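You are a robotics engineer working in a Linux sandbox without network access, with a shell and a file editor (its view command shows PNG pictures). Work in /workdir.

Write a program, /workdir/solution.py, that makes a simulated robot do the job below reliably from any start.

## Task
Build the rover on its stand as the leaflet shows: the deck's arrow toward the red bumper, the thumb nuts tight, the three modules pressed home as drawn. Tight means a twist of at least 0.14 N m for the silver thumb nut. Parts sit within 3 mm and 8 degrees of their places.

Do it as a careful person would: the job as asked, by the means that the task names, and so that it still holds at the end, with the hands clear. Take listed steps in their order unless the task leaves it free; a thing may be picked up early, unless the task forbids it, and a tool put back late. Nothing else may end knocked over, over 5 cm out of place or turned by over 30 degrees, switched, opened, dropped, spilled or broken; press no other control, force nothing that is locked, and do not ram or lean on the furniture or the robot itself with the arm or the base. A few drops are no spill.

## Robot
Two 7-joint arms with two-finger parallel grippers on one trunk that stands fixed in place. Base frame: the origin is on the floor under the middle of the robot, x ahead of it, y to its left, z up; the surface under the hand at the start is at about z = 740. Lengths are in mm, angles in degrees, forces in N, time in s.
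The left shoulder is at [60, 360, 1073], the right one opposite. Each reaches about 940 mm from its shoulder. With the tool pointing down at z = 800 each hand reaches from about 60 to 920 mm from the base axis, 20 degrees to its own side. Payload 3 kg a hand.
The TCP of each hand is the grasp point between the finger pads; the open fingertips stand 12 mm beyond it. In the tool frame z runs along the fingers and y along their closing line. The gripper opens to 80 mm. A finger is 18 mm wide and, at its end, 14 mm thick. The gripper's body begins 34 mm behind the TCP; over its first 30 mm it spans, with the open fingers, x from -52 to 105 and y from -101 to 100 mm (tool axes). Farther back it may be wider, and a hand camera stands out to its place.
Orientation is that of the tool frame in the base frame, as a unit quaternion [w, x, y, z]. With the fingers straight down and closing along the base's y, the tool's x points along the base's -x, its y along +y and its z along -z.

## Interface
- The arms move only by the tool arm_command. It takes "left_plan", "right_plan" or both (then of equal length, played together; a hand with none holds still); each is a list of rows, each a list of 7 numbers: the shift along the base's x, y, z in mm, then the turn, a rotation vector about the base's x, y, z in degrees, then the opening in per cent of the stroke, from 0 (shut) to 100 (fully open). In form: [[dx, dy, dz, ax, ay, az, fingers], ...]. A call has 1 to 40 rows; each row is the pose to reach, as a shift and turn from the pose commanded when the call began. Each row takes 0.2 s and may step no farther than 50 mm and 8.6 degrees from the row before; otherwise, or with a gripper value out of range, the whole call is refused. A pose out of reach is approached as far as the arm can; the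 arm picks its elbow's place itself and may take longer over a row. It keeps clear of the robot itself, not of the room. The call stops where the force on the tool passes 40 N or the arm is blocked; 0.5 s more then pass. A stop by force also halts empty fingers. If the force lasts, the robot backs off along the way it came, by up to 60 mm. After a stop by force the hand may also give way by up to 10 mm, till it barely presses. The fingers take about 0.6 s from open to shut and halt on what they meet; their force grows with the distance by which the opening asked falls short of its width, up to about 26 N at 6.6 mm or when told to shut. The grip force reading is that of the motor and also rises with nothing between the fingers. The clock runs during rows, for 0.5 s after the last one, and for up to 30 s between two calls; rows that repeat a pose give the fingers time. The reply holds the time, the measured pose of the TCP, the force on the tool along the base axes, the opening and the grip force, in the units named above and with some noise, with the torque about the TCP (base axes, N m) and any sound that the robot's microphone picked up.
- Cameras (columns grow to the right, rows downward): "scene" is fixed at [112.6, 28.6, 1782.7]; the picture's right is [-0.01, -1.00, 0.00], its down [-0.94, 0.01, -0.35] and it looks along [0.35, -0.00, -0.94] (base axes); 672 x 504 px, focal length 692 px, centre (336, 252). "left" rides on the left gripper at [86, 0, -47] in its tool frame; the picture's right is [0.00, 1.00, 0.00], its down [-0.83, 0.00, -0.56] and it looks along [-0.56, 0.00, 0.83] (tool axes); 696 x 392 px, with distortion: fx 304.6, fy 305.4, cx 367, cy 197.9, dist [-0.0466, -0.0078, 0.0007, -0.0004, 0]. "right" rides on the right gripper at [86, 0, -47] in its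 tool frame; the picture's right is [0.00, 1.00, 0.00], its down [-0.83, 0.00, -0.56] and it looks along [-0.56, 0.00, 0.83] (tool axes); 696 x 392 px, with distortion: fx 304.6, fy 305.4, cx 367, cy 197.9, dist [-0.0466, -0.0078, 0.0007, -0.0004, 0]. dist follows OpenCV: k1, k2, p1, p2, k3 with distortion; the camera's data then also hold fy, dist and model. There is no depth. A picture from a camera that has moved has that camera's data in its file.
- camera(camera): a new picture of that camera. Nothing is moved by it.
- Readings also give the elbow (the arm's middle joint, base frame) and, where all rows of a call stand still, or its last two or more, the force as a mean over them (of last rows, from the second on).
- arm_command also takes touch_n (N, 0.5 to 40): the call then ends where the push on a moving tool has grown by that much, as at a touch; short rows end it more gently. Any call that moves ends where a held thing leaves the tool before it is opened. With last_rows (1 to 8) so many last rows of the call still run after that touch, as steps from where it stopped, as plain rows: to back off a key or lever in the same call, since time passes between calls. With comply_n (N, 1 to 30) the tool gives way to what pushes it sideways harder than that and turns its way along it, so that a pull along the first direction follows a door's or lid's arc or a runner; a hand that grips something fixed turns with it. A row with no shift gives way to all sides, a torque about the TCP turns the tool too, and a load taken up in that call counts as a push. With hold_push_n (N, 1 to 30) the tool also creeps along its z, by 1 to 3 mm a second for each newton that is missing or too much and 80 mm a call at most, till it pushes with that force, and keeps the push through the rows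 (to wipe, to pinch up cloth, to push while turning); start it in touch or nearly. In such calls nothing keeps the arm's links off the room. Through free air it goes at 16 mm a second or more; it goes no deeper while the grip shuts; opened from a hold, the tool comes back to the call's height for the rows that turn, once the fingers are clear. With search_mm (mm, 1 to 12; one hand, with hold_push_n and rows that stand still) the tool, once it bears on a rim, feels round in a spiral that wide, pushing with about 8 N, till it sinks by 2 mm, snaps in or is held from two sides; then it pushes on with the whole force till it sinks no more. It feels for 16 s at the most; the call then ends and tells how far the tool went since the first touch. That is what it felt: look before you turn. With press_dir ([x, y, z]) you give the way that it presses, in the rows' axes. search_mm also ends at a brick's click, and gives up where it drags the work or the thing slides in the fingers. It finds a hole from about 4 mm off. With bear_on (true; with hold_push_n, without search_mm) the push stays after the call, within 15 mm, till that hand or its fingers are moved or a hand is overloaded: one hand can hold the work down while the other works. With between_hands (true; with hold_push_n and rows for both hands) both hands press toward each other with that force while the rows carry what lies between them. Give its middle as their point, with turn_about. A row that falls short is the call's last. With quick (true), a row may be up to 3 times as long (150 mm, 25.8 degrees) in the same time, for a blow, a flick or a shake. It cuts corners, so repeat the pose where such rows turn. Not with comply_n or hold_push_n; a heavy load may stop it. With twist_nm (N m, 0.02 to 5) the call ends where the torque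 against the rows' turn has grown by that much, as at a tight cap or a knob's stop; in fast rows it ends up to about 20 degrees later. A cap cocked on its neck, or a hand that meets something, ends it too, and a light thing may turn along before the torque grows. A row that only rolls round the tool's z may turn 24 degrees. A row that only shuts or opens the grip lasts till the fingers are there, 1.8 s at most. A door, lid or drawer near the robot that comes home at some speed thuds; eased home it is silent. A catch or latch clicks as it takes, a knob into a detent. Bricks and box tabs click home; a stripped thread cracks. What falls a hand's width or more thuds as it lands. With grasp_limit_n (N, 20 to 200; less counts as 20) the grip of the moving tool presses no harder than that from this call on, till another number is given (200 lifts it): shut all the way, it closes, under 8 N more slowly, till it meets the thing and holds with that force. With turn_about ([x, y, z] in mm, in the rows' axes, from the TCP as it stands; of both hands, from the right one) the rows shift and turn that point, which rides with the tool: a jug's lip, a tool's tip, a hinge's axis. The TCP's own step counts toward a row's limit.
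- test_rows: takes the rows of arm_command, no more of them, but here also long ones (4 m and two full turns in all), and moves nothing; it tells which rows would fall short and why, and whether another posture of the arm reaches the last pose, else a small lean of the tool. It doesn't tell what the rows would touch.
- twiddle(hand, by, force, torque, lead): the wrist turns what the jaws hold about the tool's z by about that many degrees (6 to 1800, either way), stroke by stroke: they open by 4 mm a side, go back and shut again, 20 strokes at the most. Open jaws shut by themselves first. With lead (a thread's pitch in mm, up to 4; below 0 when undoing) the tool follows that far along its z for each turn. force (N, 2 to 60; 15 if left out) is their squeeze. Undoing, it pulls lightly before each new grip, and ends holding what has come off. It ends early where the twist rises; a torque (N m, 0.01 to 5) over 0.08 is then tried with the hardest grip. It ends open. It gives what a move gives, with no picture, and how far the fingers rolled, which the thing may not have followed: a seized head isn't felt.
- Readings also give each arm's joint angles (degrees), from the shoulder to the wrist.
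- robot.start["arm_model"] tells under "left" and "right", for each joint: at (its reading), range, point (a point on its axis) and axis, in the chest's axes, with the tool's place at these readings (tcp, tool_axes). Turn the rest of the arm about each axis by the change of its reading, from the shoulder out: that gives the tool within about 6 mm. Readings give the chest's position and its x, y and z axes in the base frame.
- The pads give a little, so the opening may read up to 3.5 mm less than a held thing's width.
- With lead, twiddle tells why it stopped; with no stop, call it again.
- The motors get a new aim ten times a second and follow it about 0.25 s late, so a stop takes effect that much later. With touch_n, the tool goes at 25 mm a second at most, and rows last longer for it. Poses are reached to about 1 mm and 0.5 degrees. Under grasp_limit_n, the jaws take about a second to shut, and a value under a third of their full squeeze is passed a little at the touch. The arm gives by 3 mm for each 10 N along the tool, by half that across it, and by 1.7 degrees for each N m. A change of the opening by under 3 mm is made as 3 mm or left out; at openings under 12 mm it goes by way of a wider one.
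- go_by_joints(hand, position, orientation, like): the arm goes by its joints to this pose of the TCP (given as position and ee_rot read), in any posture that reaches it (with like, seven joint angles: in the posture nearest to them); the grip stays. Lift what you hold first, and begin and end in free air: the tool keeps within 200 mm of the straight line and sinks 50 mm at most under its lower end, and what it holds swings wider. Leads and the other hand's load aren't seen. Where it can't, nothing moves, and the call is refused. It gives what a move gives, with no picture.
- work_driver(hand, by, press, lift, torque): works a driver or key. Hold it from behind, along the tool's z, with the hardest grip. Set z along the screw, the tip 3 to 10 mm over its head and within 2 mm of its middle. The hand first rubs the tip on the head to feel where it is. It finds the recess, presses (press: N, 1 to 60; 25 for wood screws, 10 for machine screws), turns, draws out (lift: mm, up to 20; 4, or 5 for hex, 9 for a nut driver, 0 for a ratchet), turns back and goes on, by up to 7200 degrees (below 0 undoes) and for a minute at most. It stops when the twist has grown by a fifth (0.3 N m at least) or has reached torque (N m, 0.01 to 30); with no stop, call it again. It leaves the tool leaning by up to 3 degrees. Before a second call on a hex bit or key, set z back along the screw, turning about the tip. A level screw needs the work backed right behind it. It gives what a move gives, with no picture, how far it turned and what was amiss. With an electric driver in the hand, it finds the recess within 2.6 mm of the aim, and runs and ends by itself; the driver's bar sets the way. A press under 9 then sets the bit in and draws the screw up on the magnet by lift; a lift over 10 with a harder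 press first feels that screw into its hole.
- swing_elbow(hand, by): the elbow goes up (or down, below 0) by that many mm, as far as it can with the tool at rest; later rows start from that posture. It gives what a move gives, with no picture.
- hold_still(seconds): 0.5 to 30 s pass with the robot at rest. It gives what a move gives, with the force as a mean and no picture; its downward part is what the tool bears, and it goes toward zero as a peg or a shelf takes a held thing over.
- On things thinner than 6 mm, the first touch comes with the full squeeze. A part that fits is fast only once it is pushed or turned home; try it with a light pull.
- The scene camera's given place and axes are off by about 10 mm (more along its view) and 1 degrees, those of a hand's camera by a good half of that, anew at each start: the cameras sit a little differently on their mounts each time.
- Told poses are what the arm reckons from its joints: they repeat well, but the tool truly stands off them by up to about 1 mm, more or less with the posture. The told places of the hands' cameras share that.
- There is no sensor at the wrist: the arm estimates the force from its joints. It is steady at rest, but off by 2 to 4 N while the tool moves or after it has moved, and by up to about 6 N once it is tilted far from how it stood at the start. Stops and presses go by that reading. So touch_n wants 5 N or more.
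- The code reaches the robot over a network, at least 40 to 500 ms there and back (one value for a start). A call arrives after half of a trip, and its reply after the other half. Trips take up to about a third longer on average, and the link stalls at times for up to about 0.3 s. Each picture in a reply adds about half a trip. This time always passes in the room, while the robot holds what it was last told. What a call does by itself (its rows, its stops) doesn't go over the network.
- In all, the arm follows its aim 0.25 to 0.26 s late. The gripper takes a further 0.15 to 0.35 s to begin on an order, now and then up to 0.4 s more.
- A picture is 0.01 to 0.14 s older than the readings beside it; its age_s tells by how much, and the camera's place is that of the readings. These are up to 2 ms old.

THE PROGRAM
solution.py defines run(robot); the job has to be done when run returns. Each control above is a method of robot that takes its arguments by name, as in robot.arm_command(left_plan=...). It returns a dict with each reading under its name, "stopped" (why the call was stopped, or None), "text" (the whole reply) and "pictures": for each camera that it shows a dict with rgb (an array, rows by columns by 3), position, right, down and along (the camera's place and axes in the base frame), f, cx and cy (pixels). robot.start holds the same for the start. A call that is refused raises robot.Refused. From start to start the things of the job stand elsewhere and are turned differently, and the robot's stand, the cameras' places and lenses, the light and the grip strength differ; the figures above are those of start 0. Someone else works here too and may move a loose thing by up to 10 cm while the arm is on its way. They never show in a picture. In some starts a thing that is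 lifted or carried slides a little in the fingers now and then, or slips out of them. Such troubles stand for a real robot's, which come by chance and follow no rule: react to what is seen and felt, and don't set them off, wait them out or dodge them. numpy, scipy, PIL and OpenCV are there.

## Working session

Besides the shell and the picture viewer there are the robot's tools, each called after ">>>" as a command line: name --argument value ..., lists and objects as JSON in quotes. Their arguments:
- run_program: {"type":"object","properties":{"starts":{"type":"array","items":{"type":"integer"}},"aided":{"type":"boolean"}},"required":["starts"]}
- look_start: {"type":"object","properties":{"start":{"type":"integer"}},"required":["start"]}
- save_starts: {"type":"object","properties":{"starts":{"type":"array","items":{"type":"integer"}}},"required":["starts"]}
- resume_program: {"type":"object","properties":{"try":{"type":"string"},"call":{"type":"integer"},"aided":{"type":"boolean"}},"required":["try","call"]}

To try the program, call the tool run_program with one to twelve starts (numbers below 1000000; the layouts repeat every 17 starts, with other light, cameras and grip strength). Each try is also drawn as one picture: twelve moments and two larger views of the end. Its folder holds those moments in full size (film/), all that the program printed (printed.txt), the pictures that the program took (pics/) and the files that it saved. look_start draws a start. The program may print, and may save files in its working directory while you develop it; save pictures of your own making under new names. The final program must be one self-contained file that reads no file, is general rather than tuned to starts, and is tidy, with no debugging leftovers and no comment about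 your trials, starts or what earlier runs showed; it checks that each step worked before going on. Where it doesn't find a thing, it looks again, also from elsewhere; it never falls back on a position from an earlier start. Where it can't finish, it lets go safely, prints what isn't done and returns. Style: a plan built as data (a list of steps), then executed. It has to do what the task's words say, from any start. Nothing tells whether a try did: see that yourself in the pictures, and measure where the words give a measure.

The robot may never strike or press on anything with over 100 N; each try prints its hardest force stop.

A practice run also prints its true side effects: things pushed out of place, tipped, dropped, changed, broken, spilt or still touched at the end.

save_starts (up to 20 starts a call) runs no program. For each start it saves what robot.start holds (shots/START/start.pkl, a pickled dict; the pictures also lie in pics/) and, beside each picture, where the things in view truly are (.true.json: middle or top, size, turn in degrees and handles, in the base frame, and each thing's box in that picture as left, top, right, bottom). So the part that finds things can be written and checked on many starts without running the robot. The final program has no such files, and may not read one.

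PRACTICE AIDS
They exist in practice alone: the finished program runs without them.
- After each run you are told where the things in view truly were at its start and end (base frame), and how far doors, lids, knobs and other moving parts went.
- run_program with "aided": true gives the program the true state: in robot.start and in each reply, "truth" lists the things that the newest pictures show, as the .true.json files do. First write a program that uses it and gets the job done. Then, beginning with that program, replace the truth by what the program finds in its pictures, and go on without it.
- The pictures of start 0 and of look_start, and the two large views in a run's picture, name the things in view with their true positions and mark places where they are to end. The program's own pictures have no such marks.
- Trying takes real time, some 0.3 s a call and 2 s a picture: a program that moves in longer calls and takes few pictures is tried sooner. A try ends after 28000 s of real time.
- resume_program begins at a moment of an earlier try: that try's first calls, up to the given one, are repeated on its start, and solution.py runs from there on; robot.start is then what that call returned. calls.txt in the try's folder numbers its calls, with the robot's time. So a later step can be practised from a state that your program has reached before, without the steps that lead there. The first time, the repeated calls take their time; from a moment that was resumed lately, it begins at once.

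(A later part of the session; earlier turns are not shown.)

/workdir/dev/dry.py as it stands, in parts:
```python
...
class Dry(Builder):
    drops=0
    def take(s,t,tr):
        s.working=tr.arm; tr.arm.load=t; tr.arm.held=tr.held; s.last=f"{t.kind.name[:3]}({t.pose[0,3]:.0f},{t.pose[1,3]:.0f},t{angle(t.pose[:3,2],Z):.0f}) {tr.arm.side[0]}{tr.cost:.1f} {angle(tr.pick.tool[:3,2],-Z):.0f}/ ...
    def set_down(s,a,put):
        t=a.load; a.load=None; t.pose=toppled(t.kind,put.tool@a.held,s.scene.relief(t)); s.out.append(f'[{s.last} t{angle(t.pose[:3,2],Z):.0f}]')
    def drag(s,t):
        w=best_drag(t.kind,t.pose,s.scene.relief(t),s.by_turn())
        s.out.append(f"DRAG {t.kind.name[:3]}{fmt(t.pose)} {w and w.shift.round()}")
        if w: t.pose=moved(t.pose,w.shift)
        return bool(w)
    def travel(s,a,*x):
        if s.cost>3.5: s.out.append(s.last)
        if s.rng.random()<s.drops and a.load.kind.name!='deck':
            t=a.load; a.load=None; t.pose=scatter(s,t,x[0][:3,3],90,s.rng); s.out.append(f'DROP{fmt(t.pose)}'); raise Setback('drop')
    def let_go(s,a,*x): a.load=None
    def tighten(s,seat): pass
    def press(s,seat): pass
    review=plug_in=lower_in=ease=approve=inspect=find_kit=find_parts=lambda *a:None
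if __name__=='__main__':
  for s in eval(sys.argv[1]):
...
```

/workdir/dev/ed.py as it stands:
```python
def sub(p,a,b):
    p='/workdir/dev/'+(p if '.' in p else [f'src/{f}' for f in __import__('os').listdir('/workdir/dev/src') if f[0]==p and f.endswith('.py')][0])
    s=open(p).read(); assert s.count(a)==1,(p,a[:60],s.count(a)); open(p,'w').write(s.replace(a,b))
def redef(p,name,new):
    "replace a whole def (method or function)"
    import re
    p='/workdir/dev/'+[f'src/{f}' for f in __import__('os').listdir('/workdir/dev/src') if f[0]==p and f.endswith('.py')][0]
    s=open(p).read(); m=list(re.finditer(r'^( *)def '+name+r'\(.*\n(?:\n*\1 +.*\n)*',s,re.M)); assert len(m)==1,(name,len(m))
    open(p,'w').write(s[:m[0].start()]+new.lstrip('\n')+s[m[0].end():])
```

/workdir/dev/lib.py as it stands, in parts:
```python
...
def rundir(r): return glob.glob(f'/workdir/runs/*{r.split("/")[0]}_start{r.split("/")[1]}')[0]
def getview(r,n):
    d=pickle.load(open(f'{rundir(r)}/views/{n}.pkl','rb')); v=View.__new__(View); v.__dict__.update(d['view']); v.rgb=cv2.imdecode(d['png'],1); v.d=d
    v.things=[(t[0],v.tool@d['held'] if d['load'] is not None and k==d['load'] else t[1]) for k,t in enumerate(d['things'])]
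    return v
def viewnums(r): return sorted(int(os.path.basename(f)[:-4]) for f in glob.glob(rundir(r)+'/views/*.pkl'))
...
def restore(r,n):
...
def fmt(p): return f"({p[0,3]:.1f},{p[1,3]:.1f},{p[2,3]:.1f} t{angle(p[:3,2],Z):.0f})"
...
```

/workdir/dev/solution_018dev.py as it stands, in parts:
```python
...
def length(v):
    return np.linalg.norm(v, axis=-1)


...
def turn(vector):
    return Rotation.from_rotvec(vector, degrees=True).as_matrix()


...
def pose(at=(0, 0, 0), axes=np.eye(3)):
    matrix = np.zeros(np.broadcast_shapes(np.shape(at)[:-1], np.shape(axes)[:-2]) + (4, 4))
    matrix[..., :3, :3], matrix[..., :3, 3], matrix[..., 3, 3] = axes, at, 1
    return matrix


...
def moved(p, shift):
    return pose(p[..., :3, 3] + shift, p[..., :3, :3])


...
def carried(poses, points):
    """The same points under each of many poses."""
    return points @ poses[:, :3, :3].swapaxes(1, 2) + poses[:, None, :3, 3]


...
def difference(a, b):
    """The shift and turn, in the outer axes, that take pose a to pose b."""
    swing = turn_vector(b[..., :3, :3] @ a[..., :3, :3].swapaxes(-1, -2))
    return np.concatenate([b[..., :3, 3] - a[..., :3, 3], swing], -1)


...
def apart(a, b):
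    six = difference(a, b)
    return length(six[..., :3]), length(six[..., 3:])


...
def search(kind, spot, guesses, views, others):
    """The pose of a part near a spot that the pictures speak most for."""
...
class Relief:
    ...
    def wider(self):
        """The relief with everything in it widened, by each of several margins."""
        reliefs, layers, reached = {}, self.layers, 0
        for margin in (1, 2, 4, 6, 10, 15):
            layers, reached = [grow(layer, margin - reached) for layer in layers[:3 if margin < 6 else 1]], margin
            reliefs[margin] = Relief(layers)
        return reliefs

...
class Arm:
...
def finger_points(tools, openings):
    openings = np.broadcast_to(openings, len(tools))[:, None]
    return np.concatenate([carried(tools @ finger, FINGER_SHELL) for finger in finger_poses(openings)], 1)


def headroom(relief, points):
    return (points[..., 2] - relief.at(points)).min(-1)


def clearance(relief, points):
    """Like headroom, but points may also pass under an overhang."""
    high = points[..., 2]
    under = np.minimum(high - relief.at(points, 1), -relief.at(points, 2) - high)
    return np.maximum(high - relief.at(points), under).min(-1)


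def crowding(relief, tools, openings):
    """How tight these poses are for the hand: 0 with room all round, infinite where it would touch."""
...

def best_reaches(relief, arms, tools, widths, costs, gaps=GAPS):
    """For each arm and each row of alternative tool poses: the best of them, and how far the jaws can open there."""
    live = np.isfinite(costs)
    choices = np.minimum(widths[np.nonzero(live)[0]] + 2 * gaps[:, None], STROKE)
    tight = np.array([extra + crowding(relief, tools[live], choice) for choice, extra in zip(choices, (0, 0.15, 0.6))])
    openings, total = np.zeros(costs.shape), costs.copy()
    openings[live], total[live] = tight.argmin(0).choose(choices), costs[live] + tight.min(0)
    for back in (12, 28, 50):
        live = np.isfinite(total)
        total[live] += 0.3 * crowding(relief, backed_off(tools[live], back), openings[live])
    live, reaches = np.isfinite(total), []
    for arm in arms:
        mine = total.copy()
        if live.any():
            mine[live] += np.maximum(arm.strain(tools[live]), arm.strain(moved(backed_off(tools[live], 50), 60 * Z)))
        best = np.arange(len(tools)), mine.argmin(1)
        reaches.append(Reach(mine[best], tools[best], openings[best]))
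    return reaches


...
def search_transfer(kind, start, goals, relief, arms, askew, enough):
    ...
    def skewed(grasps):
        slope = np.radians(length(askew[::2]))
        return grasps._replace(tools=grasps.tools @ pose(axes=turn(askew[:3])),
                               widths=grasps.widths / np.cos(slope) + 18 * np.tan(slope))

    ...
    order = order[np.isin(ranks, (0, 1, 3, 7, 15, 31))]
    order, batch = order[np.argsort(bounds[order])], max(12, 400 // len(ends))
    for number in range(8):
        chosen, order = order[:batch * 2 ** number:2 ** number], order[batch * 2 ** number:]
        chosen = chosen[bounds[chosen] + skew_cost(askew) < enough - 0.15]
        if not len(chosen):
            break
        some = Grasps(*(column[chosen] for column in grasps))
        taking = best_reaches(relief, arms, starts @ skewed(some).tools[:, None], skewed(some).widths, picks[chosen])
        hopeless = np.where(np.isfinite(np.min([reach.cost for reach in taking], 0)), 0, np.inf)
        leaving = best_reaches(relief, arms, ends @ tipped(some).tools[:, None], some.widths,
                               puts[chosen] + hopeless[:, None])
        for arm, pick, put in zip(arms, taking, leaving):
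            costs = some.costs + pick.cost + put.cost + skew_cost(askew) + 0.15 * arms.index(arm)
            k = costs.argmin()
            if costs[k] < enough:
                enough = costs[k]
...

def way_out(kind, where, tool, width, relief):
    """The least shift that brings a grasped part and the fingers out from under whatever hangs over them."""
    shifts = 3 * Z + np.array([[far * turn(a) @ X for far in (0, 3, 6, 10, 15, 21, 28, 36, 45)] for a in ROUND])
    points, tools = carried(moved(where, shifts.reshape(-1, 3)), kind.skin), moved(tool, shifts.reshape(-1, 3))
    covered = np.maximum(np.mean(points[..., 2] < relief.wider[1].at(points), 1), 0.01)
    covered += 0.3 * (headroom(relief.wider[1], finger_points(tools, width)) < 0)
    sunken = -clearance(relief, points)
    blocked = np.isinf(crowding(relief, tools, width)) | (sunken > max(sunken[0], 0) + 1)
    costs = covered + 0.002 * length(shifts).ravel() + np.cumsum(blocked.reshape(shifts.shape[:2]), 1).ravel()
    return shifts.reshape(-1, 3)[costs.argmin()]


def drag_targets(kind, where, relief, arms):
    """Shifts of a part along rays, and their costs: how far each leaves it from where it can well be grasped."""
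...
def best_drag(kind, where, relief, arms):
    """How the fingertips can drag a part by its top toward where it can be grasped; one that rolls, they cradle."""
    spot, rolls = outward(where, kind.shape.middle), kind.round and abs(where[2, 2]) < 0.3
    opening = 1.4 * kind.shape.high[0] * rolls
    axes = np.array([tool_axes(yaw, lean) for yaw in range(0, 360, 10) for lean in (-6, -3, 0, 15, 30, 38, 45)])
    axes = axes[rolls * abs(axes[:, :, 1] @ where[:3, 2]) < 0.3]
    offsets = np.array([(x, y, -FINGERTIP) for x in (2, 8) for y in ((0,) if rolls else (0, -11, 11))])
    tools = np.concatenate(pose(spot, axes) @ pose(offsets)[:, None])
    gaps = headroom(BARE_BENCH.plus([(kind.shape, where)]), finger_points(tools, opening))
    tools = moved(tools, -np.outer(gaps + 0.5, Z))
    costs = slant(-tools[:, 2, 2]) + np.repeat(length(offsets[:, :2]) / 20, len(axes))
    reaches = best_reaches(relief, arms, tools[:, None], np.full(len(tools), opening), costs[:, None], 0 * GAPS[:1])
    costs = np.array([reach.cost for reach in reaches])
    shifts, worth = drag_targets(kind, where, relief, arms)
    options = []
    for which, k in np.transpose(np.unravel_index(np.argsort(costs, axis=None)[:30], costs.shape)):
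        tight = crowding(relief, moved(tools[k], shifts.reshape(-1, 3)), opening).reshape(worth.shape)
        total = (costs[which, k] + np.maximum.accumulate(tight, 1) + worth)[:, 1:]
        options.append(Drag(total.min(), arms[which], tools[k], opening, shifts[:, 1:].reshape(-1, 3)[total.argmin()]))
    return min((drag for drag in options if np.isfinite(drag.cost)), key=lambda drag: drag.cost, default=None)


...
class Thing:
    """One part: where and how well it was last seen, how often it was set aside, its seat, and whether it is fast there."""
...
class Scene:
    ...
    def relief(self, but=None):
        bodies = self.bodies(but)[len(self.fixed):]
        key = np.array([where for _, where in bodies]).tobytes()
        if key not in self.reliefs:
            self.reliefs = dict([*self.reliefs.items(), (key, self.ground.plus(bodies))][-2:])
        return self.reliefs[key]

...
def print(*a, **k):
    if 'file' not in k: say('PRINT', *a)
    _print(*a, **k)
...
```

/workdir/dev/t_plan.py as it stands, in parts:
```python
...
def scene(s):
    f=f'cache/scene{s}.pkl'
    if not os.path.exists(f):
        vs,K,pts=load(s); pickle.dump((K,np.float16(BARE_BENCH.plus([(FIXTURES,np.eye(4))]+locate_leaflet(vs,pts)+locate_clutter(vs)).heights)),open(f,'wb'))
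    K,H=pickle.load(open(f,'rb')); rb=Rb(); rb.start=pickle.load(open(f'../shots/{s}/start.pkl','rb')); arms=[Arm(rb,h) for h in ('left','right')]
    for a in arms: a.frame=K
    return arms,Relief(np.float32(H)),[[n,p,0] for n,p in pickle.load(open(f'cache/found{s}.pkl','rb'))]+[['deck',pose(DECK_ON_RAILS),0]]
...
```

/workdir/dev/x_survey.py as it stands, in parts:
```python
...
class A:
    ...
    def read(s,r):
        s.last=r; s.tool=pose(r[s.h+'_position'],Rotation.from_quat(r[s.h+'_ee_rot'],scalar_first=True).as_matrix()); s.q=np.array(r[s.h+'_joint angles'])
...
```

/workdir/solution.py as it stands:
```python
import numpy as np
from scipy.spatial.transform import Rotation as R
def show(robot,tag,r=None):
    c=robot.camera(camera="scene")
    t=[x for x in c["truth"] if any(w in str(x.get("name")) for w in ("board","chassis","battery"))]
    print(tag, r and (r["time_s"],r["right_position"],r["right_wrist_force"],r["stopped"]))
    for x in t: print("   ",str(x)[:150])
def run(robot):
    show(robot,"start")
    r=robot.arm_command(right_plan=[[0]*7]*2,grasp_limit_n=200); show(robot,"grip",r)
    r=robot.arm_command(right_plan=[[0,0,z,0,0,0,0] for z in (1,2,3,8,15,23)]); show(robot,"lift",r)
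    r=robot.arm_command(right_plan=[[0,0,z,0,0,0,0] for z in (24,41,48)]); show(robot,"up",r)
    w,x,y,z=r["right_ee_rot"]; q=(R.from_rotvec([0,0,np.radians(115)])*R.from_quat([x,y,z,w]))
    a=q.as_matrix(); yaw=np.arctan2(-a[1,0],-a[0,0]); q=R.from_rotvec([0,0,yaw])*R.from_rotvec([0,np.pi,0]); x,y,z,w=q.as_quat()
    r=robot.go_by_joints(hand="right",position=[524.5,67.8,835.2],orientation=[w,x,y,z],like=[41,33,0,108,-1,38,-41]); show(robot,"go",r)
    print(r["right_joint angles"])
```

>>> resume_program --try "018_start13" --call 147 --aided true

```text
start 13: the program ran to its end; ended at 269 s after 9 calls; force stops 0; side effects: rover nut is still touched; picture: runs/020_start13/film.png
truly, at the start (base frame, mm): wheel drive middle [586.0, 91.0, 765.0], turned 79.0 degrees; wheel drive middle [376.0, 195.0, 768.0], turned -119.0 degrees; wheel drive middle [383.0, 86.0, 779.0], turned -132.0 degrees; wheel drive middle [607.0, 197.0, 763.0], turned -84.0 degrees; rover battery middle [333.0, -66.0, 757.0], turned -1.0 degrees; deck spacer middle [318.0, -231.0, 760.0], turned -110.0 degrees; deck spacer middle [625.0, -184.0, 752.0], turned 121.0 degrees; deck spacer middle [435.0, -486.0, 760.0], turned 32.0 degrees; deck spacer middle [385.0, -231.0, 760.0], turned -58.0 degrees; rover deck middle [528.0, -373.0, 781.0], turned -90.0 degrees; silver thumb nut middle [325.0, -143.0, 754.0], turned -155.0 degrees; silver thumb nut middle [351.0, -347.0, 754.0], turned 68.0 degrees; silver thumb nut middle [444.0, -111.0, 754.0], turned -114.0 degrees; silver thumb nut middle [338.0, -471.0, 754.0], turned 86.0 degrees; motor driver middle [627.0, -389.0, 750.0], turned 33.0 degrees; rover controller middle [481.0, -573.0, 746.0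], turned -58.0 degrees
truly, at the end (base frame, mm): wheel drive middle [619.0, 90.0, 765.0], turned 76.0 degrees; wheel drive middle [414.0, 206.0, 768.0], turned -122.0 degrees; wheel drive middle [415.0, 97.0, 779.0], turned -137.0 degrees; wheel drive middle [642.0, 198.0, 763.0], turned -84.0 degrees; rover battery middle [358.0, -53.0, 757.0], turned -4.0 degrees; deck spacer middle [334.0, -216.0, 760.0], turned -113.0 degrees; deck spacer middle [625.0, -184.0, 752.0], turned 121.0 degrees; silver thumb nut middle [346.0, -129.0, 754.0], turned -158.0 degrees; silver thumb nut middle [525.0, 71.0, 826.0], turned 10.0 degrees; rover chassis middle [530.0, -119.0, 794.0], turned -93.0 degrees; rover work board middle [475.0, -111.0, 758.0], turned -93.0 degrees; leaflet middle [775.0, -156.0, 873.0], turned -90.0 degrees
': 'rover battery', 'centre': [333.0, -66.0, 757.0], 'size': [36.0, 70.0, 19.0], 'yaw': -1.0, 'tilt': 0, 'foot_top_z': [748.0, 767.0]}
    {'name': 'rover work board', 'centre': [453.0, -118.0, 758.0], 'size': [780.0, 280.0, 36.0], 'yaw': -90.0, 'tilt': 0, 'foot_top_z': [740.0, 776.0]}
    {'name': 'rover chassis', 'centre': [508.0, -123.0, 794.0], 'size': [240.0, 91.0, 53.0], 'yaw': -90.0, 'tilt': 0, 'foot_top_z': [768.0, 821.0]}
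grip (262.1, [464.5, -14.8, 763.7], [-1.0, -2.6, -1.9], None)
    {'name': 'rover battery', 'centre': [333.0, -66.0, 757.0], 'size': [36.0, 70.0, 19.0], 'yaw': -1.0, 'tilt': 0, 'foot_top_z': [748.0, 767.0]}
    {'name': 'rover work board', 'centre': [453.0, -118.0, 758.0], 'size': [780.0, 280.0, 36.0], 'yaw': -90.0, 'tilt': 0, 'foot_top_z': [740.0, 776.0]}
    {'name': 'rover chassis', 'centre': [508.0, -123.0, 794.0], 'size': [240.0, 91.0, 53.0], 'yaw': -90.0, 'tilt': 0, 'foot_top_z': [768.0, 821.0]}
lift (264.0, [464.0, -14.7, 786.7], [-0.6, -0.5, -2.8], None)
    {'name': 'rover battery', 'centre': [333.0, -66.0, 757.0], 'size': [36.0, 70.0, 19.0], 'yaw': -1.0, 'tilt': 0, 'foot_top_z': [748.0, 767.0]}
    {'name': 'rover work board', 'centre': [453.0, -118.0, 758.0], 'size': [780.0, 280.0, 36.0], 'yaw': -90.0, 'tilt': 0, 'foot_top_z': [740.0, 776.0]}
    {'name': 'rover chassis', 'centre': [508.0, -126.0, 799.0], 'size': [240.0, 91.0, 53.0], 'yaw': -90.0, 'tilt': 6, 'foot_top_z': [760.0, 839.0]}
up (265.2, [463.7, -14.9, 835.1], [1.0, -0.8, -3.6], None)
    {'name': 'rover battery', 'centre': [333.0, -66.0, 757.0], 'size': [36.0, 70.0, 19.0], 'yaw': -1.0, 'tilt': 0, 'foot_top_z': [748.0, 767.0]}
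    {'name': 'rover chassis', 'centre': [509.0, -133.0, 810.0], 'size': [240.0, 91.0, 53.0], 'yaw': -91.0, 'tilt': 20, 'foot_top_z': [743.0, 877.0]}
    {'name': 'rover work board', 'centre': [453.0, -118.0, 758.0], 'size': [780.0, 280.0, 36.0], 'yaw': -90.0, 'tilt': 0, 'foot_top_z': [740.0, 776.0]}
go (268.8, [524.6, 68.1, 835.3], [0.6, 0.5, -1.7], None)
    {'name': 'rover battery', 'centre': [358.0, -53.0, 757.0], 'size': [36.0, 70.0, 19.0], 'yaw': -4.0, 'tilt': 0, 'foot_top_z': [748.0, 767.0]}
    {'name': 'rover chassis', 'centre': [530.0, -119.0, 794.0], 'size': [240.0, 91.0, 53.0], 'yaw': -93.0, 'tilt': 0, 'foot_top_z': [768.0, 821.0]}
    {'name': 'rover work board', 'centre': [475.0, -111.0, 758.0], 'size': [780.0, 280.0, 36.0], 'yaw': -93.0, 'tilt': 0, 'foot_top_z': [740.0, 776.0]}
[43.2, 33.0, -0.6, 108.8, 0.5, 38.2, -39.5]
```

```bash
cd /workdir; cp dev/solution_018dev.py solution.py; cd dev; cat lib.py | head -70; cat src/z_dev.py 2>/dev/null | head -5; ls; grep -h "TAKE thumb" ../runs/018_start13/log.txt | head -3
```

```text
import glob,pickle,time,sys,os
os.environ['OMP_NUM_THREADS']=os.environ['OPENBLAS_NUM_THREADS']='1'
for _f in sorted(glob.glob('/workdir/dev/src/*.py')): exec(compile(open(_f).read(),_f,'exec'))
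np.set_printoptions(precision=2,suppress=True,linewidth=170)
def survey_file(s): return glob.glob(f'/workdir/runs/00[78]_start{s or 17}/survey.pkl')[0]
def save(name,ims,cols,sc=1):
    ims=[cv2.resize(np.clip(i,0,255).astype(np.uint8),None,fx=sc,fy=sc,interpolation=cv2.INTER_CUBIC if sc>1 else cv2.INTER_AREA) for i in ims]
    ims=[i if i.ndim==3 else np.dstack([i]*3) for i in ims]
    h=max(i.shape[0] for i in ims); w=max(i.shape[1] for i in ims)
    W=np.zeros((h*((len(ims)+cols-1)//cols),w*cols,3),np.uint8)
    for k,i in enumerate(ims): W[h*(k//cols):h*(k//cols)+i.shape[0],w*(k%cols):w*(k%cols)+i.shape[1]]=i
    cv2.imwrite('/workdir/v/'+name+'.jpg',W[...,::-1],[1,92])
TRUTH=pickle.load(open('/workdir/dev/truth.pkl','rb'))
NAMES={'wheel drive':'wheel drive','rover battery':'battery','motor driver':'motor driver','rover controller':'controller','range sensor':'range sensor','silver thumb nut':'thumb nut','deck spacer':'spacer','rover deck':'deck'}
def true_kit(s): return pose(np.array([x['centre'] for x in TRUTH[s%17] if x['name']=='rover deck'][0])+(-20,255,-41),turn(-90*Z))
def load(s):
    d=pickle.load(open(survey_file(s),'rb')); c=pickle.load(open(f'/workdir/dev/cache/cal{s}.pkl','rb')); K=pose(c['K'][:3,3],turn(turn_vector(c['K'][:3,:3])*Z))
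    return [View(e['pic'],inverse(tool_pose(e['read'],e['hand']))@camera_pose(e['pic']),80).placed(K,c['C'][e['hand']]) for e in d['log']],K,inward(K,c['pts'])
def crop(v,spot,half,bodies=(),size=360,others=()):
    """aimed crop with outlines of bodies"""
    spot=np.array(spot,float); far=length(spot-v.eye); ax=v.pose[:3,:3]@turn_onto(Z,inward(v.pose,spot)); f=size/2*far/half
    st=(np.arange(size)-(size-1)/2)/f; rays=np.dstack([*np.meshgrid(st,st),np.ones((size,size))])@ax.T
    im=np.clip(sample(v.balanced,v.project(v.eye+far*rays),cv2.INTER_CUBIC),0,255); im=(255*(im/255)**.8).astype(np.uint8)
    for sh,P in bodies:
        k=outline(sh,P,v.eye,[b for b in list(bodies)+list(others) if b[1] is not P])[0]; c=(outward(P,sh.edges[0][k])-v.eye)@ax
        for q in c[:,:2]/c[:,2:]*f+(size-1)/2:
            if abs(q).max()<5000: cv2.circle(im,tuple(np.rint(q*8).astype(int).tolist()),6,(255,0,255),-1,cv2.LINE_AA,3)
    return im
def load4():
    K=true_kit(0); out=[]
    for h,H in (('l','left'),('r','right')):
        x=pickle.load(open(f'/workdir/dev/cal_{h}.pkl','rb'))['x']
        for f in sorted(glob.glob(f'/workdir/runs/004_start0/{h}[0-9]*.pkl')):
            d=pickle.load(open(f,'rb')); r=[v for k,v in d.items() if isinstance(v,dict) and H+'_position' in v][0]
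            out.append(View(d['pic'],inverse(tool_pose(r,H))@camera_pose(d['pic']),80).placed(K,nudge(x)))
    return out,K
def rundir(r): return glob.glob(f'/workdir/runs/*{r.split("/")[0]}_start{r.split("/")[1]}')[0]
def getview(r,n):
    d=pickle.load(open(f'{rundir(r)}/views/{n}.pkl','rb')); v=View.__new__(View); v.__dict__.update(d['view']); v.rgb=cv2.imdecode(d['png'],1); v.d=d
    v.things=[(t[0],v.tool@d['held'] if d['load'] is not None and k==d['load'] else t[1]) for k,t in enumerate(d['things'])]
    return v
def viewnums(r): return sorted(int(os.path.basename(f)[:-4]) for f in glob.glob(rundir(r)+'/views/*.pkl'))
class Refused(Exception): pass
class FakeRobot:
    start={}; Refused=Refused
def restore(r,n):
    d=pickle.load(open(f'{rundir(r)}/ck{n}.pkl','rb')); b=Builder.__new__(Builder); b.arms=[]
    for x in d['arms']:
        a=Arm.__new__(Arm); a.linkage=Linkage.__new__(Linkage); a.linkage.__dict__.update(x.pop('link')); a.barred=[]; a.__dict__.update(x,load=None); b.arms.append(a)
    b.working=next((a for a in b.arms if a.side==d['working']),None)
    b.scene=Scene([(Shape([Solid(*x) for x in s],st),p) for s,st,p in d['fixed']])
    for n,p,seat,so,*fast in d['things']:
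        t=Thing(KINDS[n],p); t.fast=any(fast); t.stopovers=so; t.seat=next((s for s in SEATS if s.name==seat),None); b.scene.things.append(t)
    return b
def fmt(p): return f"({p[0,3]:.1f},{p[1,3]:.1f},{p[2,3]:.1f} t{angle(p[:3,2],Z):.0f})"
def ftr(tr): return tr and f"{tr.arm.side} c{tr.cost:.1f} w{tr.width:.0f} op{tr.pick.opening:.0f}/{tr.put.opening:.0f} {angle(tr.pick.tool[:3,2],-Z):.0f}/{angle(tr.put.tool[:3,2],-Z):.0f} -> {fmt(tr.put.tool@tr.held)}"
L
build.sh
cache
cal0.py
cal_l.pkl
cal_r.pkl
dry.py
e1.py
e2.py
e3.py
ed.py
fitdev.py
geo.py
heldstat.py
lib.py
m1.py
m2.py
m3.py
pushplot.py
sheet.py
show.py
slidstat.py
sm.sh
solution_018dev.py
src
src_014
src_015
t1.py
t2.py
t3.py
t4.py
t_acc.py
t_box.py
t_cal.py
t_con.py
t_fin.py
t_find.py
t_hold.py
t_kit.py
t_leaf.py
t_list.py
t_ortho.py
t_piv.py
t_plan.py
t_scene.py
t_see.py
t_spots.py
t_tmp.py
t_why.py
truth.pkl
vw.py
x_base.py
x_nut.py
x_nut2.py
x_nut3.py
x_short.py
x_survey.py
z_dev.py
#82 TAKE thumb nut (-7.2,-63.9,13.5 t2) left c1.5 w21 op35/35 13/15 -> (-130.0,-175.0,14.1 t0)
#111 TAKE thumb nut (-98.9,-42.0,14.6 t3) right c5.7 w21 op44/35 18/23 -> (-190.0,17.5,36.0 t0)
#137 TAKE thumb nut (-99.0,-41.6,14.4 t2) right c5.3 w21 op51/35 2/0 -> (-190.0,17.5,36.0 t0)
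```

```bash
cd /workdir/runs; for d in 013* 014* 015* 018*; do python3 - $d <<'E'
import sys,re
L=open(sys.argv[1]+'/log.txt').read().splitlines(); last='';n=0;out=[]
for i,l in enumerate(L):
    if ' TAKE ' in l: last=l;n+=1
    if 'left the tool' in l:
        k=last.split('TAKE ')[1].split(' (')[0]
        nxt=[x for x in L[i:] if ' TAKE '+k in x][:1]
        out.append(f"{l.split()[0]} t{n} {k}->"+(re.search(r'\(.*?\)',nxt[0]).group(0) if nxt else '?'))
print(sys.argv[1],n,'; '.join(out))
E
done
```

```text
013_start1 22 
013_start11 19 
013_start3 29 
013_start8 19 
014_start10 25 #96 t1 wheel drive->(-144.1,3.5,24.2 t26)
014_start12 36 #334 t6 wheel drive->(-158.5,36.1,32.5 t46); #635 t15 spacer->(-68.9,-176.0,19.9 t0); #701 t17 spacer->(-65.7,-173.8,13.6 t90)
014_start18 17 
014_start2 17 
014_start4 10 
014_start5 16 #148 t3 wheel drive->(-119.9,-106.9,24.8 t26)
014_start6 22 #222 t6 wheel drive->(-414.7,-94.4,16.5 t26)
015_start13 19 #155 t3 wheel drive->(-315.5,105.9,17.8 t37); #512 t13 deck->(255.3,20.4,22.9 t0)
015_start14 28 #319 t9 battery->(-167.5,-151.7,17.4 t2); #356 t10 battery->(-168.1,-152.0,17.2 t2); #444 t13 spacer->(78.6,106.5,11.9 t179); #1203 t25 range sensor->(-343.5,-127.2,13.6 t97)
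015_start15 17 
015_start16 22 
015_start17 25 
015_start2 19 #471 t12 deck->(254.9,18.7,22.8 t0)
015_start4 26 
015_start5 24 #1296 t22 range sensor->(333.6,-57.7,14.0 t94)
015_start7 22 #1343 t22 wheel drive->?
015_start9 20 
018_start13 13 #184 t5 wheel drive->(-208.6,-88.7,40.1 t10)
018_start15 19 
018_start35 19 
018_start40 22 
018_start41 25 
018_start42 21 
018_start44 25 #239 t6 wheel drive->(-337.2,-135.6,23.9 t27); #447 t12 spacer->(298.8,156.0,6.0 t91)
018_start45 17 
018_start46 24 
018_start54 26 
```

```bash
cd /workdir/dev; cat > t_out.py <<'E'
from lib import *
b=restore('18/13',82); v=getview('18/13',145)
b.scene.things=[Thing(KINDS[n],p) for n,p in v.things]
t=min(b.scene.things,key=lambda t:length(t.spot-(-99,-42,14))); R=b.scene.relief(t); kind=t.kind; where=t.pose
tool=v.tool@pose(50*Z); print(tool, fmt(where)); width=20.3
shifts = 3 * Z + np.array([[far * turn(a) @ X for far in (0, 3, 6, 10, 15, 21, 28, 36, 45)] for a in ROUND])
points, tools = carried(moved(where, shifts.reshape(-1, 3)), kind.skin), moved(tool, shifts.reshape(-1, 3))
print(crowding(R,tools,width).reshape(24,9)[12:22]); print(clearance(R.wider[1],finger_points(tools,width)).reshape(24,9)[12:22]); print(headroom(R.wider[4],carried(tools,PALM_SHELL)).reshape(24,9)[12:22])
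for o in (51,45,40,35,30,25,20): print(o,crowding(R,tool[None],o),clearance(R,finger_points(tool[None],o)))
print(way_out(kind,where,tool,width,R))
E
python t_out.py
```

```text
[[  -0.54   -0.84    0.04 -103.46]
 [  -0.84    0.54   -0.01  -43.21]
 [  -0.01   -0.04   -1.     24.46]
 [   0.      0.      0.      1.  ]] (-99.0,-41.6,14.4 t2)
[[ inf  inf  inf  inf  inf  inf  inf 1.7  0.18]
 [ inf  inf  inf  inf  inf  inf 0.5  0.22 0.22]
 [ inf  inf  inf  inf 1.7  0.   0.22 0.22 0.22]
 [ inf  inf  inf  inf 1.7  0.   0.18 0.22 0.22]
 [ inf  inf  inf  inf  inf 0.5  0.   0.07 0.04]
 [ inf  inf  inf  inf  inf 0.5  0.   0.   0.  ]
 [ inf  inf  inf  inf  inf  inf 0.   0.   0.  ]
 [ inf  inf  inf  inf  inf  inf  inf 0.   0.  ]
 [ inf  inf  inf  inf  inf  inf  inf  inf 0.5 ]
 [ inf  inf  inf  inf  inf  inf  inf  inf  inf]]
[[-6.06 -5.26 -5.26 -5.26 -5.26 -5.03 -1.87  5.87  5.87]
 [-6.06 -5.26 -5.26 -5.26 -5.22 -2.02  5.87  5.87  5.87]
 [-6.06 -5.26 -5.26 -5.22  5.87  5.87  5.87  5.87  5.87]
 [-6.06 -5.26 -5.22 -2.91  5.87  5.87  5.87  5.87  5.87]
 [-6.06 -5.26 -5.22 -2.98 -2.87  5.87  5.87  5.87  5.87]
 [-6.06 -5.26 -5.22 -2.98 -2.98  5.87  5.87  5.87  5.87]
 [-6.06 -6.06 -6.06 -6.06 -6.06 -2.83  5.87  5.87  5.87]
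 [-6.06 -6.06 -6.06 -6.09 -6.06 -2.83 -2.41  5.87  5.87]
 [-6.06 -6.06 -6.09 -6.09 -6.09 -5.95 -5.59  2.05  5.87]
 [-6.06 -6.09 -6.09 -6.05 -6.09 -6.06 -5.95 -5.4  -4.15]]
[[12.81 12.89 13.17 13.26 13.54 13.91 14.27 14.72 15.09]
 [12.81 12.89 13.17 13.26 13.54 13.91 13.99 20.19  6.78]
 [12.81 12.89 12.89 13.26 13.54 13.63 13.99  6.41  6.49]
 [12.81 12.89 12.89 13.17 13.26 13.63 19.46  7.85  7.36]
 [12.81 12.89 12.89 12.89 13.17 13.26 19.09 12.8  13.49]
 [12.81 12.81 12.89 12.89 12.89 12.89 18.73 22.97 23.07]
 [12.81 12.81 12.81 12.81 12.81 12.81 12.89 18.36 23.07]
 [12.81 12.81 12.81 12.53 12.53 12.53 12.53 12.16 18.  ]
 [12.81 12.81 12.53 12.53 12.44 12.16 12.08 -7.39 11.8 ]
 [12.81 12.53 12.53 12.44 12.16 12.08 11.8  -7.48 -7.8 ]]
51 [0.7] [2.23]
45 [inf] [2.36]
40 [inf] [-4.81]
35 [inf] [-4.91]
30 [inf] [-4.84]
25 [inf] [-5.17]
20 [inf] [-4.87]
[0. 0. 3.]
```

```bash
cd /workdir/dev; cp -r src src_018; cat ed.py; python - <<'E'
from ed import *
redef('g','way_out','''def way_out(kind, where, tool, width, relief):
    """The least shift that brings a grasped part and the fingers out from under whatever hangs over them."""
    rays = 3 * Z + np.array([[far * turn(a) @ X for far in (0, 3, 6, 10, 15, 21, 28, 36, 45)] for a in ROUND])
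    shifts = rays.reshape(-1, 3)
    points, fingers = carried(moved(where, shifts), kind.skin), finger_points(moved(tool, shifts), width)
    covered = np.maximum(np.mean(points[..., 2] < relief.wider[1].at(points), 1), 0.01)
    covered += 0.3 * (headroom(relief.wider[1], fingers) < 0)
    sunken = -clearance(relief, points)
    hand = np.concatenate([fingers, carried(moved(tool, shifts), PALM_SHELL)], 1)
    blocked = (sunken > max(sunken[0], 0) + 1) + 0.05 * np.sum(clearance(relief.wider[1], hand[:, :, None]) < 1.2, 1)
    costs = covered + 0.002 * length(shifts) + np.maximum.accumulate(blocked.reshape(rays.shape[:2]), 1).ravel()
    return shifts[costs.argmin()]
''')
sub('g','''def best_reaches(relief, arms, tools, widths, costs, gaps=GAPS):
    """For each arm and each row of alternative tool poses: the best of them, and how far the jaws can open there."""
    live = np.isfinite(costs)
    choices = np.minimum(widths[np.nonzero(live)[0]] + 2 * gaps[:, None], STROKE)
''','''def best_reaches(relief, arms, tools, widths, costs, spans=None, gaps=GAPS):
    """For each arm and each row of alternative tool poses: the best of them, and how far the jaws can open there.

    The shut jaws are a width apart; open, they have to clear the part's span, which is more where it lies askew.
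    """
    live = np.isfinite(costs)
    choices = np.minimum((widths if spans is None else spans)[np.nonzero(live)[0]] + 2 * gaps[:, None], STROKE)
''')
sub('g','''    for back in (12, 28, 50):
        live = np.isfinite(total)
''','''    live = np.isfinite(total)
    total[live] += np.where(clearance(relief, finger_points(tools[live], widths[np.nonzero(live)[0]] + 1)) < 0, np.inf, 0)
    for back in (12, 28, 50):
        live = np.isfinite(total)
''')
sub('g','''starts @ skewed(some).tools[:, None], skewed(some).widths, picks[chosen])''','''starts @ skewed(some).tools[:, None], some.widths, picks[chosen],
                              skewed(some).widths)''')
sub('g',"costs[:, None], 0 * GAPS[:1])","costs[:, None], gaps=0 * GAPS[:1])")
E
sed -i 's/review=plug_in=/sign_off=review=plug_in=/' dry.py
python t_out.py | tail -1
(python dry.py "range(0,9)" > /tmp/dryA.txt 2>&1 &) ; (python dry.py "range(9,17)" > /tmp/dryB.txt 2>&1 &) ; sleep 5; cat src/c_view.py | sed -n 1,125p
```

```text
def sub(p,a,b):
    p='/workdir/dev/'+(p if '.' in p else [f'src/{f}' for f in __import__('os').listdir('/workdir/dev/src') if f[0]==p and f.endswith('.py')][0])
    s=open(p).read(); assert s.count(a)==1,(p,a[:60],s.count(a)); open(p,'w').write(s.replace(a,b))
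def redef(p,name,new):
    "replace a whole def (method or function)"
    import re
    p='/workdir/dev/'+[f'src/{f}' for f in __import__('os').listdir('/workdir/dev/src') if f[0]==p and f.endswith('.py')][0]
    s=open(p).read(); m=list(re.finditer(r'^( *)def '+name+r'\(.*\n(?:\n*\1 +.*\n)*',s,re.M)); assert len(m)==1,(name,len(m))
    open(p,'w').write(s[:m[0].start()]+new.lstrip('\n')+s[m[0].end():])
[-10.5  -18.19   3.  ]


# ---------------------------------------------------------------- pictures

def sample(image, uv, smooth=cv2.INTER_LINEAR):
    """Values of an image at a table of pixel places."""
    return cv2.remap(image, uv.astype(np.float32), None, smooth, borderMode=cv2.BORDER_REPLICATE)


def nearest(maps, uv, layers=0):
    """Values of a map, or of a stack of maps, at the nearest pixels."""
    high, wide = maps.shape[-2:]
    cols, rows = np.clip(uv[..., 0] + 0.5, 0, wide - 1).astype(int), np.clip(uv[..., 1] + 0.5, 0, high - 1).astype(int)
    return maps.ravel()[(layers * high + rows) * wide + cols]


def blur(image, sigma):
    return cv2.GaussianBlur(np.asarray(image, np.float32), (0, 0), sigma)


def grow(image, radius):
    return cv2.dilate(image, cv2.getStructuringElement(cv2.MORPH_ELLIPSE, (2 * radius + 1,) * 2))


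def paints(image):
    """For each paint, how well each pixel of a balanced picture agrees with it, from 0 to 1."""
    hue, colour, bright = cv2.split(cv2.cvtColor(np.asarray(image, np.float32), cv2.COLOR_RGB2HSV))

    def tint(middle, wide, least):
        near = ramp(abs((hue - middle + 180) % 360 - 180), wide + 4, wide - 4)
        return near * ramp(colour, least, least + 0.15) * ramp(colour * bright, 80 * least, 140 * least)

    maps = {BLUE: tint(238, 28, 0.2), YELLOW: tint(56, 13, 0.5), GREEN: tint(135, 35, 0.25),
            RED: tint(358, 20, 0.3), ORANGE: tint(31, 12, 0.4)}
    plain = 1 - np.max(list(maps.values()), axis=0)
    maps[DARK] = ramp(bright, 105, 60) * plain
    maps[PALE] = maps[WHITE] = maps[METAL] = ramp(bright, 50, 95) * plain
    maps[MIXED] = 1 - np.maximum(maps[BLUE], 0.7 * maps[PALE])
    return np.array([maps[k] for k in sorted(maps)], np.float32)


def slopes(image):
    """The structure tensor of a colour picture: its trace, and its direction as a complex number."""
    across, down = (cv2.Sobel(image, cv2.CV_32F, a, 1 - a, scale=1 / 8) for a in (1, 0))
    return np.mean(across ** 2 + down ** 2, 2), np.mean((across + 1j * down) ** 2, 2)


def camera_pose(picture):
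    axes = Rotation.from_matrix(np.c_[picture["right"], picture["down"], picture["along"]])
    return pose(picture["position"], axes.as_matrix())


class View:
    """A picture of a hand camera, with the poses of the camera and of the tool."""

    def __init__(self, picture, mount, opening):
        self.rgb, self.opening = picture["rgb"], opening
        self.size = np.array(self.rgb.shape[1::-1])
        self.focal = np.array([picture["f"], picture.get("fy", picture["f"])])
        self.principal = np.array([picture["cx"], picture["cy"]])
        self.dist = np.array(picture.get("dist", np.zeros(5)), float)
        self.pose = self.told = camera_pose(picture)
        self.tool = self.told_tool = self.told @ inverse(mount)
        pixels = self.rgb[::4, ::4].reshape(-1, 3) + 1.0
        pale = (pixels.min(1) > 0.55 * pixels.max(1)) & (pixels.max(1) > 0.5 * np.percentile(pixels.max(1), 80))
        self.gain = np.float32(COLOURS[PALE, 0] / np.median(pixels[pale] if pale.any() else pixels, axis=0))

    def placed(self, frame, correction):
        """Gives the poses in another frame, the camera's with its calibration."""
        self.pose, self.tool = inverse(frame) @ self.told @ correction, inverse(frame) @ self.told_tool
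        self.__dict__.pop("fingers", None)
        return self

    @property
    def eye(self):
        return self.pose[:3, 3]

    @property
    def balanced(self):
        """The picture scaled so that its pale parts are a middling grey."""
        return self.rgb * self.gain

    def project(self, points):
        c = inward(self.pose, points)
        depth = np.maximum(c[..., 2], 1)
        x, y = c[..., 0] / depth, c[..., 1] / depth
        k1, k2, p1, p2, k3 = self.dist
        r2 = np.minimum(x * x + y * y, 3.2)
        gain = 1 + r2 * (k1 + r2 * (k2 + r2 * k3)) + np.clip(2 * p1 * y + 2 * p2 * x, -0.1, 0.1)
        return np.stack([x * gain + p2 * r2, y * gain + p1 * r2], -1) * self.focal + self.principal

    def rays(self, uv):
        """Unit rays of pixels, in the camera's axes."""
        matrix = np.r_[np.c_[np.diag(self.focal), self.principal], [Z]]
        flat = cv2.undistortPointsIter(np.array(uv, float).reshape(-1, 1, 2), matrix, self.dist, None, None,
                                       (cv2.TERM_CRITERIA_COUNT, 20, 0)).reshape(-1, 2)
        return unit(np.c_[flat, np.ones(len(flat))])

    def cover(self, bodies, margin):
        """A mask of the pixels that show these bodies, each a shape with its pose."""
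        mask = np.zeros(self.rgb.shape[:2], np.uint8)
        for shape, where in bodies:
            for rim in shape.rims:
                points = outward(where, rim)
                points = points[inward(self.pose, points)[:, 2] > 15]
                if len(points):
                    cv2.fillConvexPoly(mask, cv2.convexHull(np.rint(self.project(points)).astype(np.int32)), 1)
        return grow(mask, margin)

    @cached_property
    def fingers(self):
        return self.cover([(FINGER, self.tool @ finger) for finger in finger_poses(self.opening)], 4)

    @cached_property
    def busy(self):
        """At half size: how much each pixel is coloured, or amid corners and curves."""
        image = blur(self.balanced, 0.7)
        power, direction = slopes(image)
        corners = blur(power, 3) - np.hypot(blur(direction.real, 3), blur(direction.imag, 3))
        coloured = paints(image[::2, ::2])[[BLUE, YELLOW, GREEN, RED]].max(0)
        return np.float16(np.maximum(ramp(np.sqrt(abs(corners[::2, ::2])), 1.5, 6), coloured))

    def shows(self, uv):
        return ((uv > 5) & (uv < self.size - 6)).all(-1) & (nearest(self.fingers, uv) == 0)
```

```bash
cd /workdir/dev; cat > t_board.py <<'E'
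from lib import *
import re
def triples(r):
    L=open(rundir(r)+'/log.txt').read().splitlines(); out=[]; ns=viewnums(r)
    for l in L:
        if 'fit follow_board' in l:
            n=int(l.split()[0][1:])
            if n in ns and (not out or out[-1][-1]!=n): k=ns.index(n); out.append(ns[k-2:k+1])
    return out
def anchor(views,others):
    told=[(v.pose,v.tool) for v in views]
    base=fit(BOARD,np.eye(4),views,others,(0.3,0.03),(2,))[1]
    old=fit(BOARD,np.eye(4),views,others,LEVEL,(14,9,5,3,2))
    res=[]
    for x in (0,-30,30):
        for y in (0,-30,30):
            st=fit(FIXTURES,pose((x,y,0)),views,(),LEVEL,(28,18,11,7))[0]
            res.append(fit(BOARD,st,views,[(s,st@p) for s,p in others],LEVEL,(7,4,2)))
    best=max(res,key=lambda r:r[1])
    return base,old,best,sum(apart(r[0],best[0])[0]<2 for r in res)
if __name__=='__main__':
  for r in sys.argv[1:]:
    T=triples(r) or [viewnums(r)[k:k+3] for k in range(30,len(viewnums(r))-3,12)]
    for tr in T[:12]:
        vs=[getview(r,n) for n in tr]; others=[(CHASSIS,np.eye(4)),(RAILS,np.eye(4))]+[(KINDS[n].shape,p) for n,p in vs[0].things]
        t0=time.time(); base,old,best,n=anchor(vs,others); d=lambda p:difference(np.eye(4),p)[[0,1,5]].round(1)
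        print(r,tr,(vs[0].eye+200*vs[0].pose[:3,2]).round(),f'base {base:.2f} old {old[1]:.2f}',d(old[0]),f'best {best[1]:.2f}',d(best[0]),n,f'{time.time()-t0:.1f}s',flush=True)
E
python t_board.py 18/13 18/40 18/44 2>&1 | cut -c1-170
```

```text
18/13 [105, 108, 111] [-27. -70.  11.] base 0.74 old 0.70 [-0.   0.4 -0.1] best 0.70 [-0.   0.4 -0.1] 1 3.3s
18/13 [1448, 1451, 1454] [-91.  46.  55.] base 0.06 old 0.08 [-1.9  3.8  0.8] best 0.89 [-4.1 20.6 -3. ] 1 5.3s
18/13 [1618, 1621, 1624] [-347.  -29.   25.] base 0.03 old 0.09 [-2.9  9.1  0.8] best 0.87 [-3.8 20.4 -3. ] 1 2.5s
18/40 [113, 124, 131] [ 60.  93. -51.] base 0.71 old 0.61 [ 0.3 -0.4 -0.1] best 0.61 [ 0.3 -0.5 -0.1] 1 2.9s
18/40 [205, 219, 224] [-86.   3. -31.] base 0.83 old 0.63 [0.4 0.1 0.1] best 0.63 [0.4 0.1 0.1] 1 2.1s
18/40 [334, 340, 349] [ 97. -65. -12.] base 0.89 old 0.63 [ 0.  -0.5  0.1] best 0.63 [ 0.  -0.5  0.1] 1 1.9s
18/40 [451, 455, 459] [-75. -42.  23.] base 0.88 old 0.90 [-0.  -0.3 -0.1] best 0.90 [-0.  -0.3 -0.1] 1 1.9s
18/40 [582, 585, 588] [52. -9. 85.] base 0.91 old 0.80 [-0.1  0.2 -0. ] best 0.81 [-0.1  0.2 -0. ] 1 5.1s
18/40 [651, 656, 665] [255. -21.  10.] base 0.62 old 0.61 [ 0.1 -0.4 -0.1] best 0.60 [ 0.1 -0.4 -0.1] 1 2.2s
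18/40 [816, 822, 886] [66. 55. 25.] base 0.78 old 0.59 [ 0.2 -0.4 -0.2] best 0.59 [ 0.2 -0.4 -0.1] 1 4.2s
18/40 [1084, 1088, 1099] [ 366. -168.  -33.] base 0.70 old 0.49 [-0.8 -1.   0.3] best 0.48 [-0.7 -1.   0.3] 1 1.7s
18/40 [1269, 1279, 1285] [ 389. -116.  -50.] base 0.81 old 0.65 [ 0.1 -0.2  0.1] best 0.66 [ 0.1 -0.2  0.1] 1 1.3s
18/40 [1416, 1419, 1422] [-102.   -4.   79.] base 0.99 old 0.96 [-1.8 -0.7 -0.2] best 0.29 [60.6  2.7  1.9] 1 2.8s
18/44 [111, 116, 126] [-145. -144.   -4.] base 0.76 old 0.76 [-0.1 -0.1 -0.1] best 0.76 [-0.1 -0.1 -0.1] 1 1.8s
18/44 [208, 212, 221] [-367.    5.   -0.] base 0.64 old 0.70 [-0.4 -1.1 -0.1] best 0.70 [-0.4 -1.1 -0.1] 2 2.4s
18/44 [273, 285, 290] [ 82.  10. -40.] base 0.45 old 0.54 [ 0.7  1.7 -0.6] best 0.54 [ 0.7  1.7 -0.6] 1 2.3s
18/44 [373, 394, 399] [11. 35. -1.] base 0.92 old 0.92 [-0.5  0.1 -0.1] best 0.92 [-0.5  0.1 -0.1] 1 2.2s
18/44 [464, 467, 472] [296. 172.  70.] base 0.88 old 0.87 [ 0.2  0.5 -0.1] best 0.89 [ 0.2  0.6 -0.1] 4 1.4s
18/44 [517, 526, 532] [-109. -133.  -42.] base 0.62 old 0.63 [0.3 0.2 0.2] best 0.62 [0.3 0.2 0.2] 1 1.7s
18/44 [610, 627, 632] [-29.  -1.   8.] base 0.91 old 0.89 [-0.2  0.2 -0.1] best 0.89 [-0.2  0.2 -0.1] 1 4.5s
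18/44 [826, 830, 839] [ 253. -144.  -27.] base 0.55 old 0.58 [ 0.6  0.4 -0.1] best 0.57 [ 0.6  0.4 -0.1] 1 2.4s
18/44 [979, 1046, 1050] [ 60. -57.  14.] base 0.72 old 0.72 [-0.2 -0.5  0.1] best 0.72 [-0.2 -0.5  0.1] 1 2.9s
```

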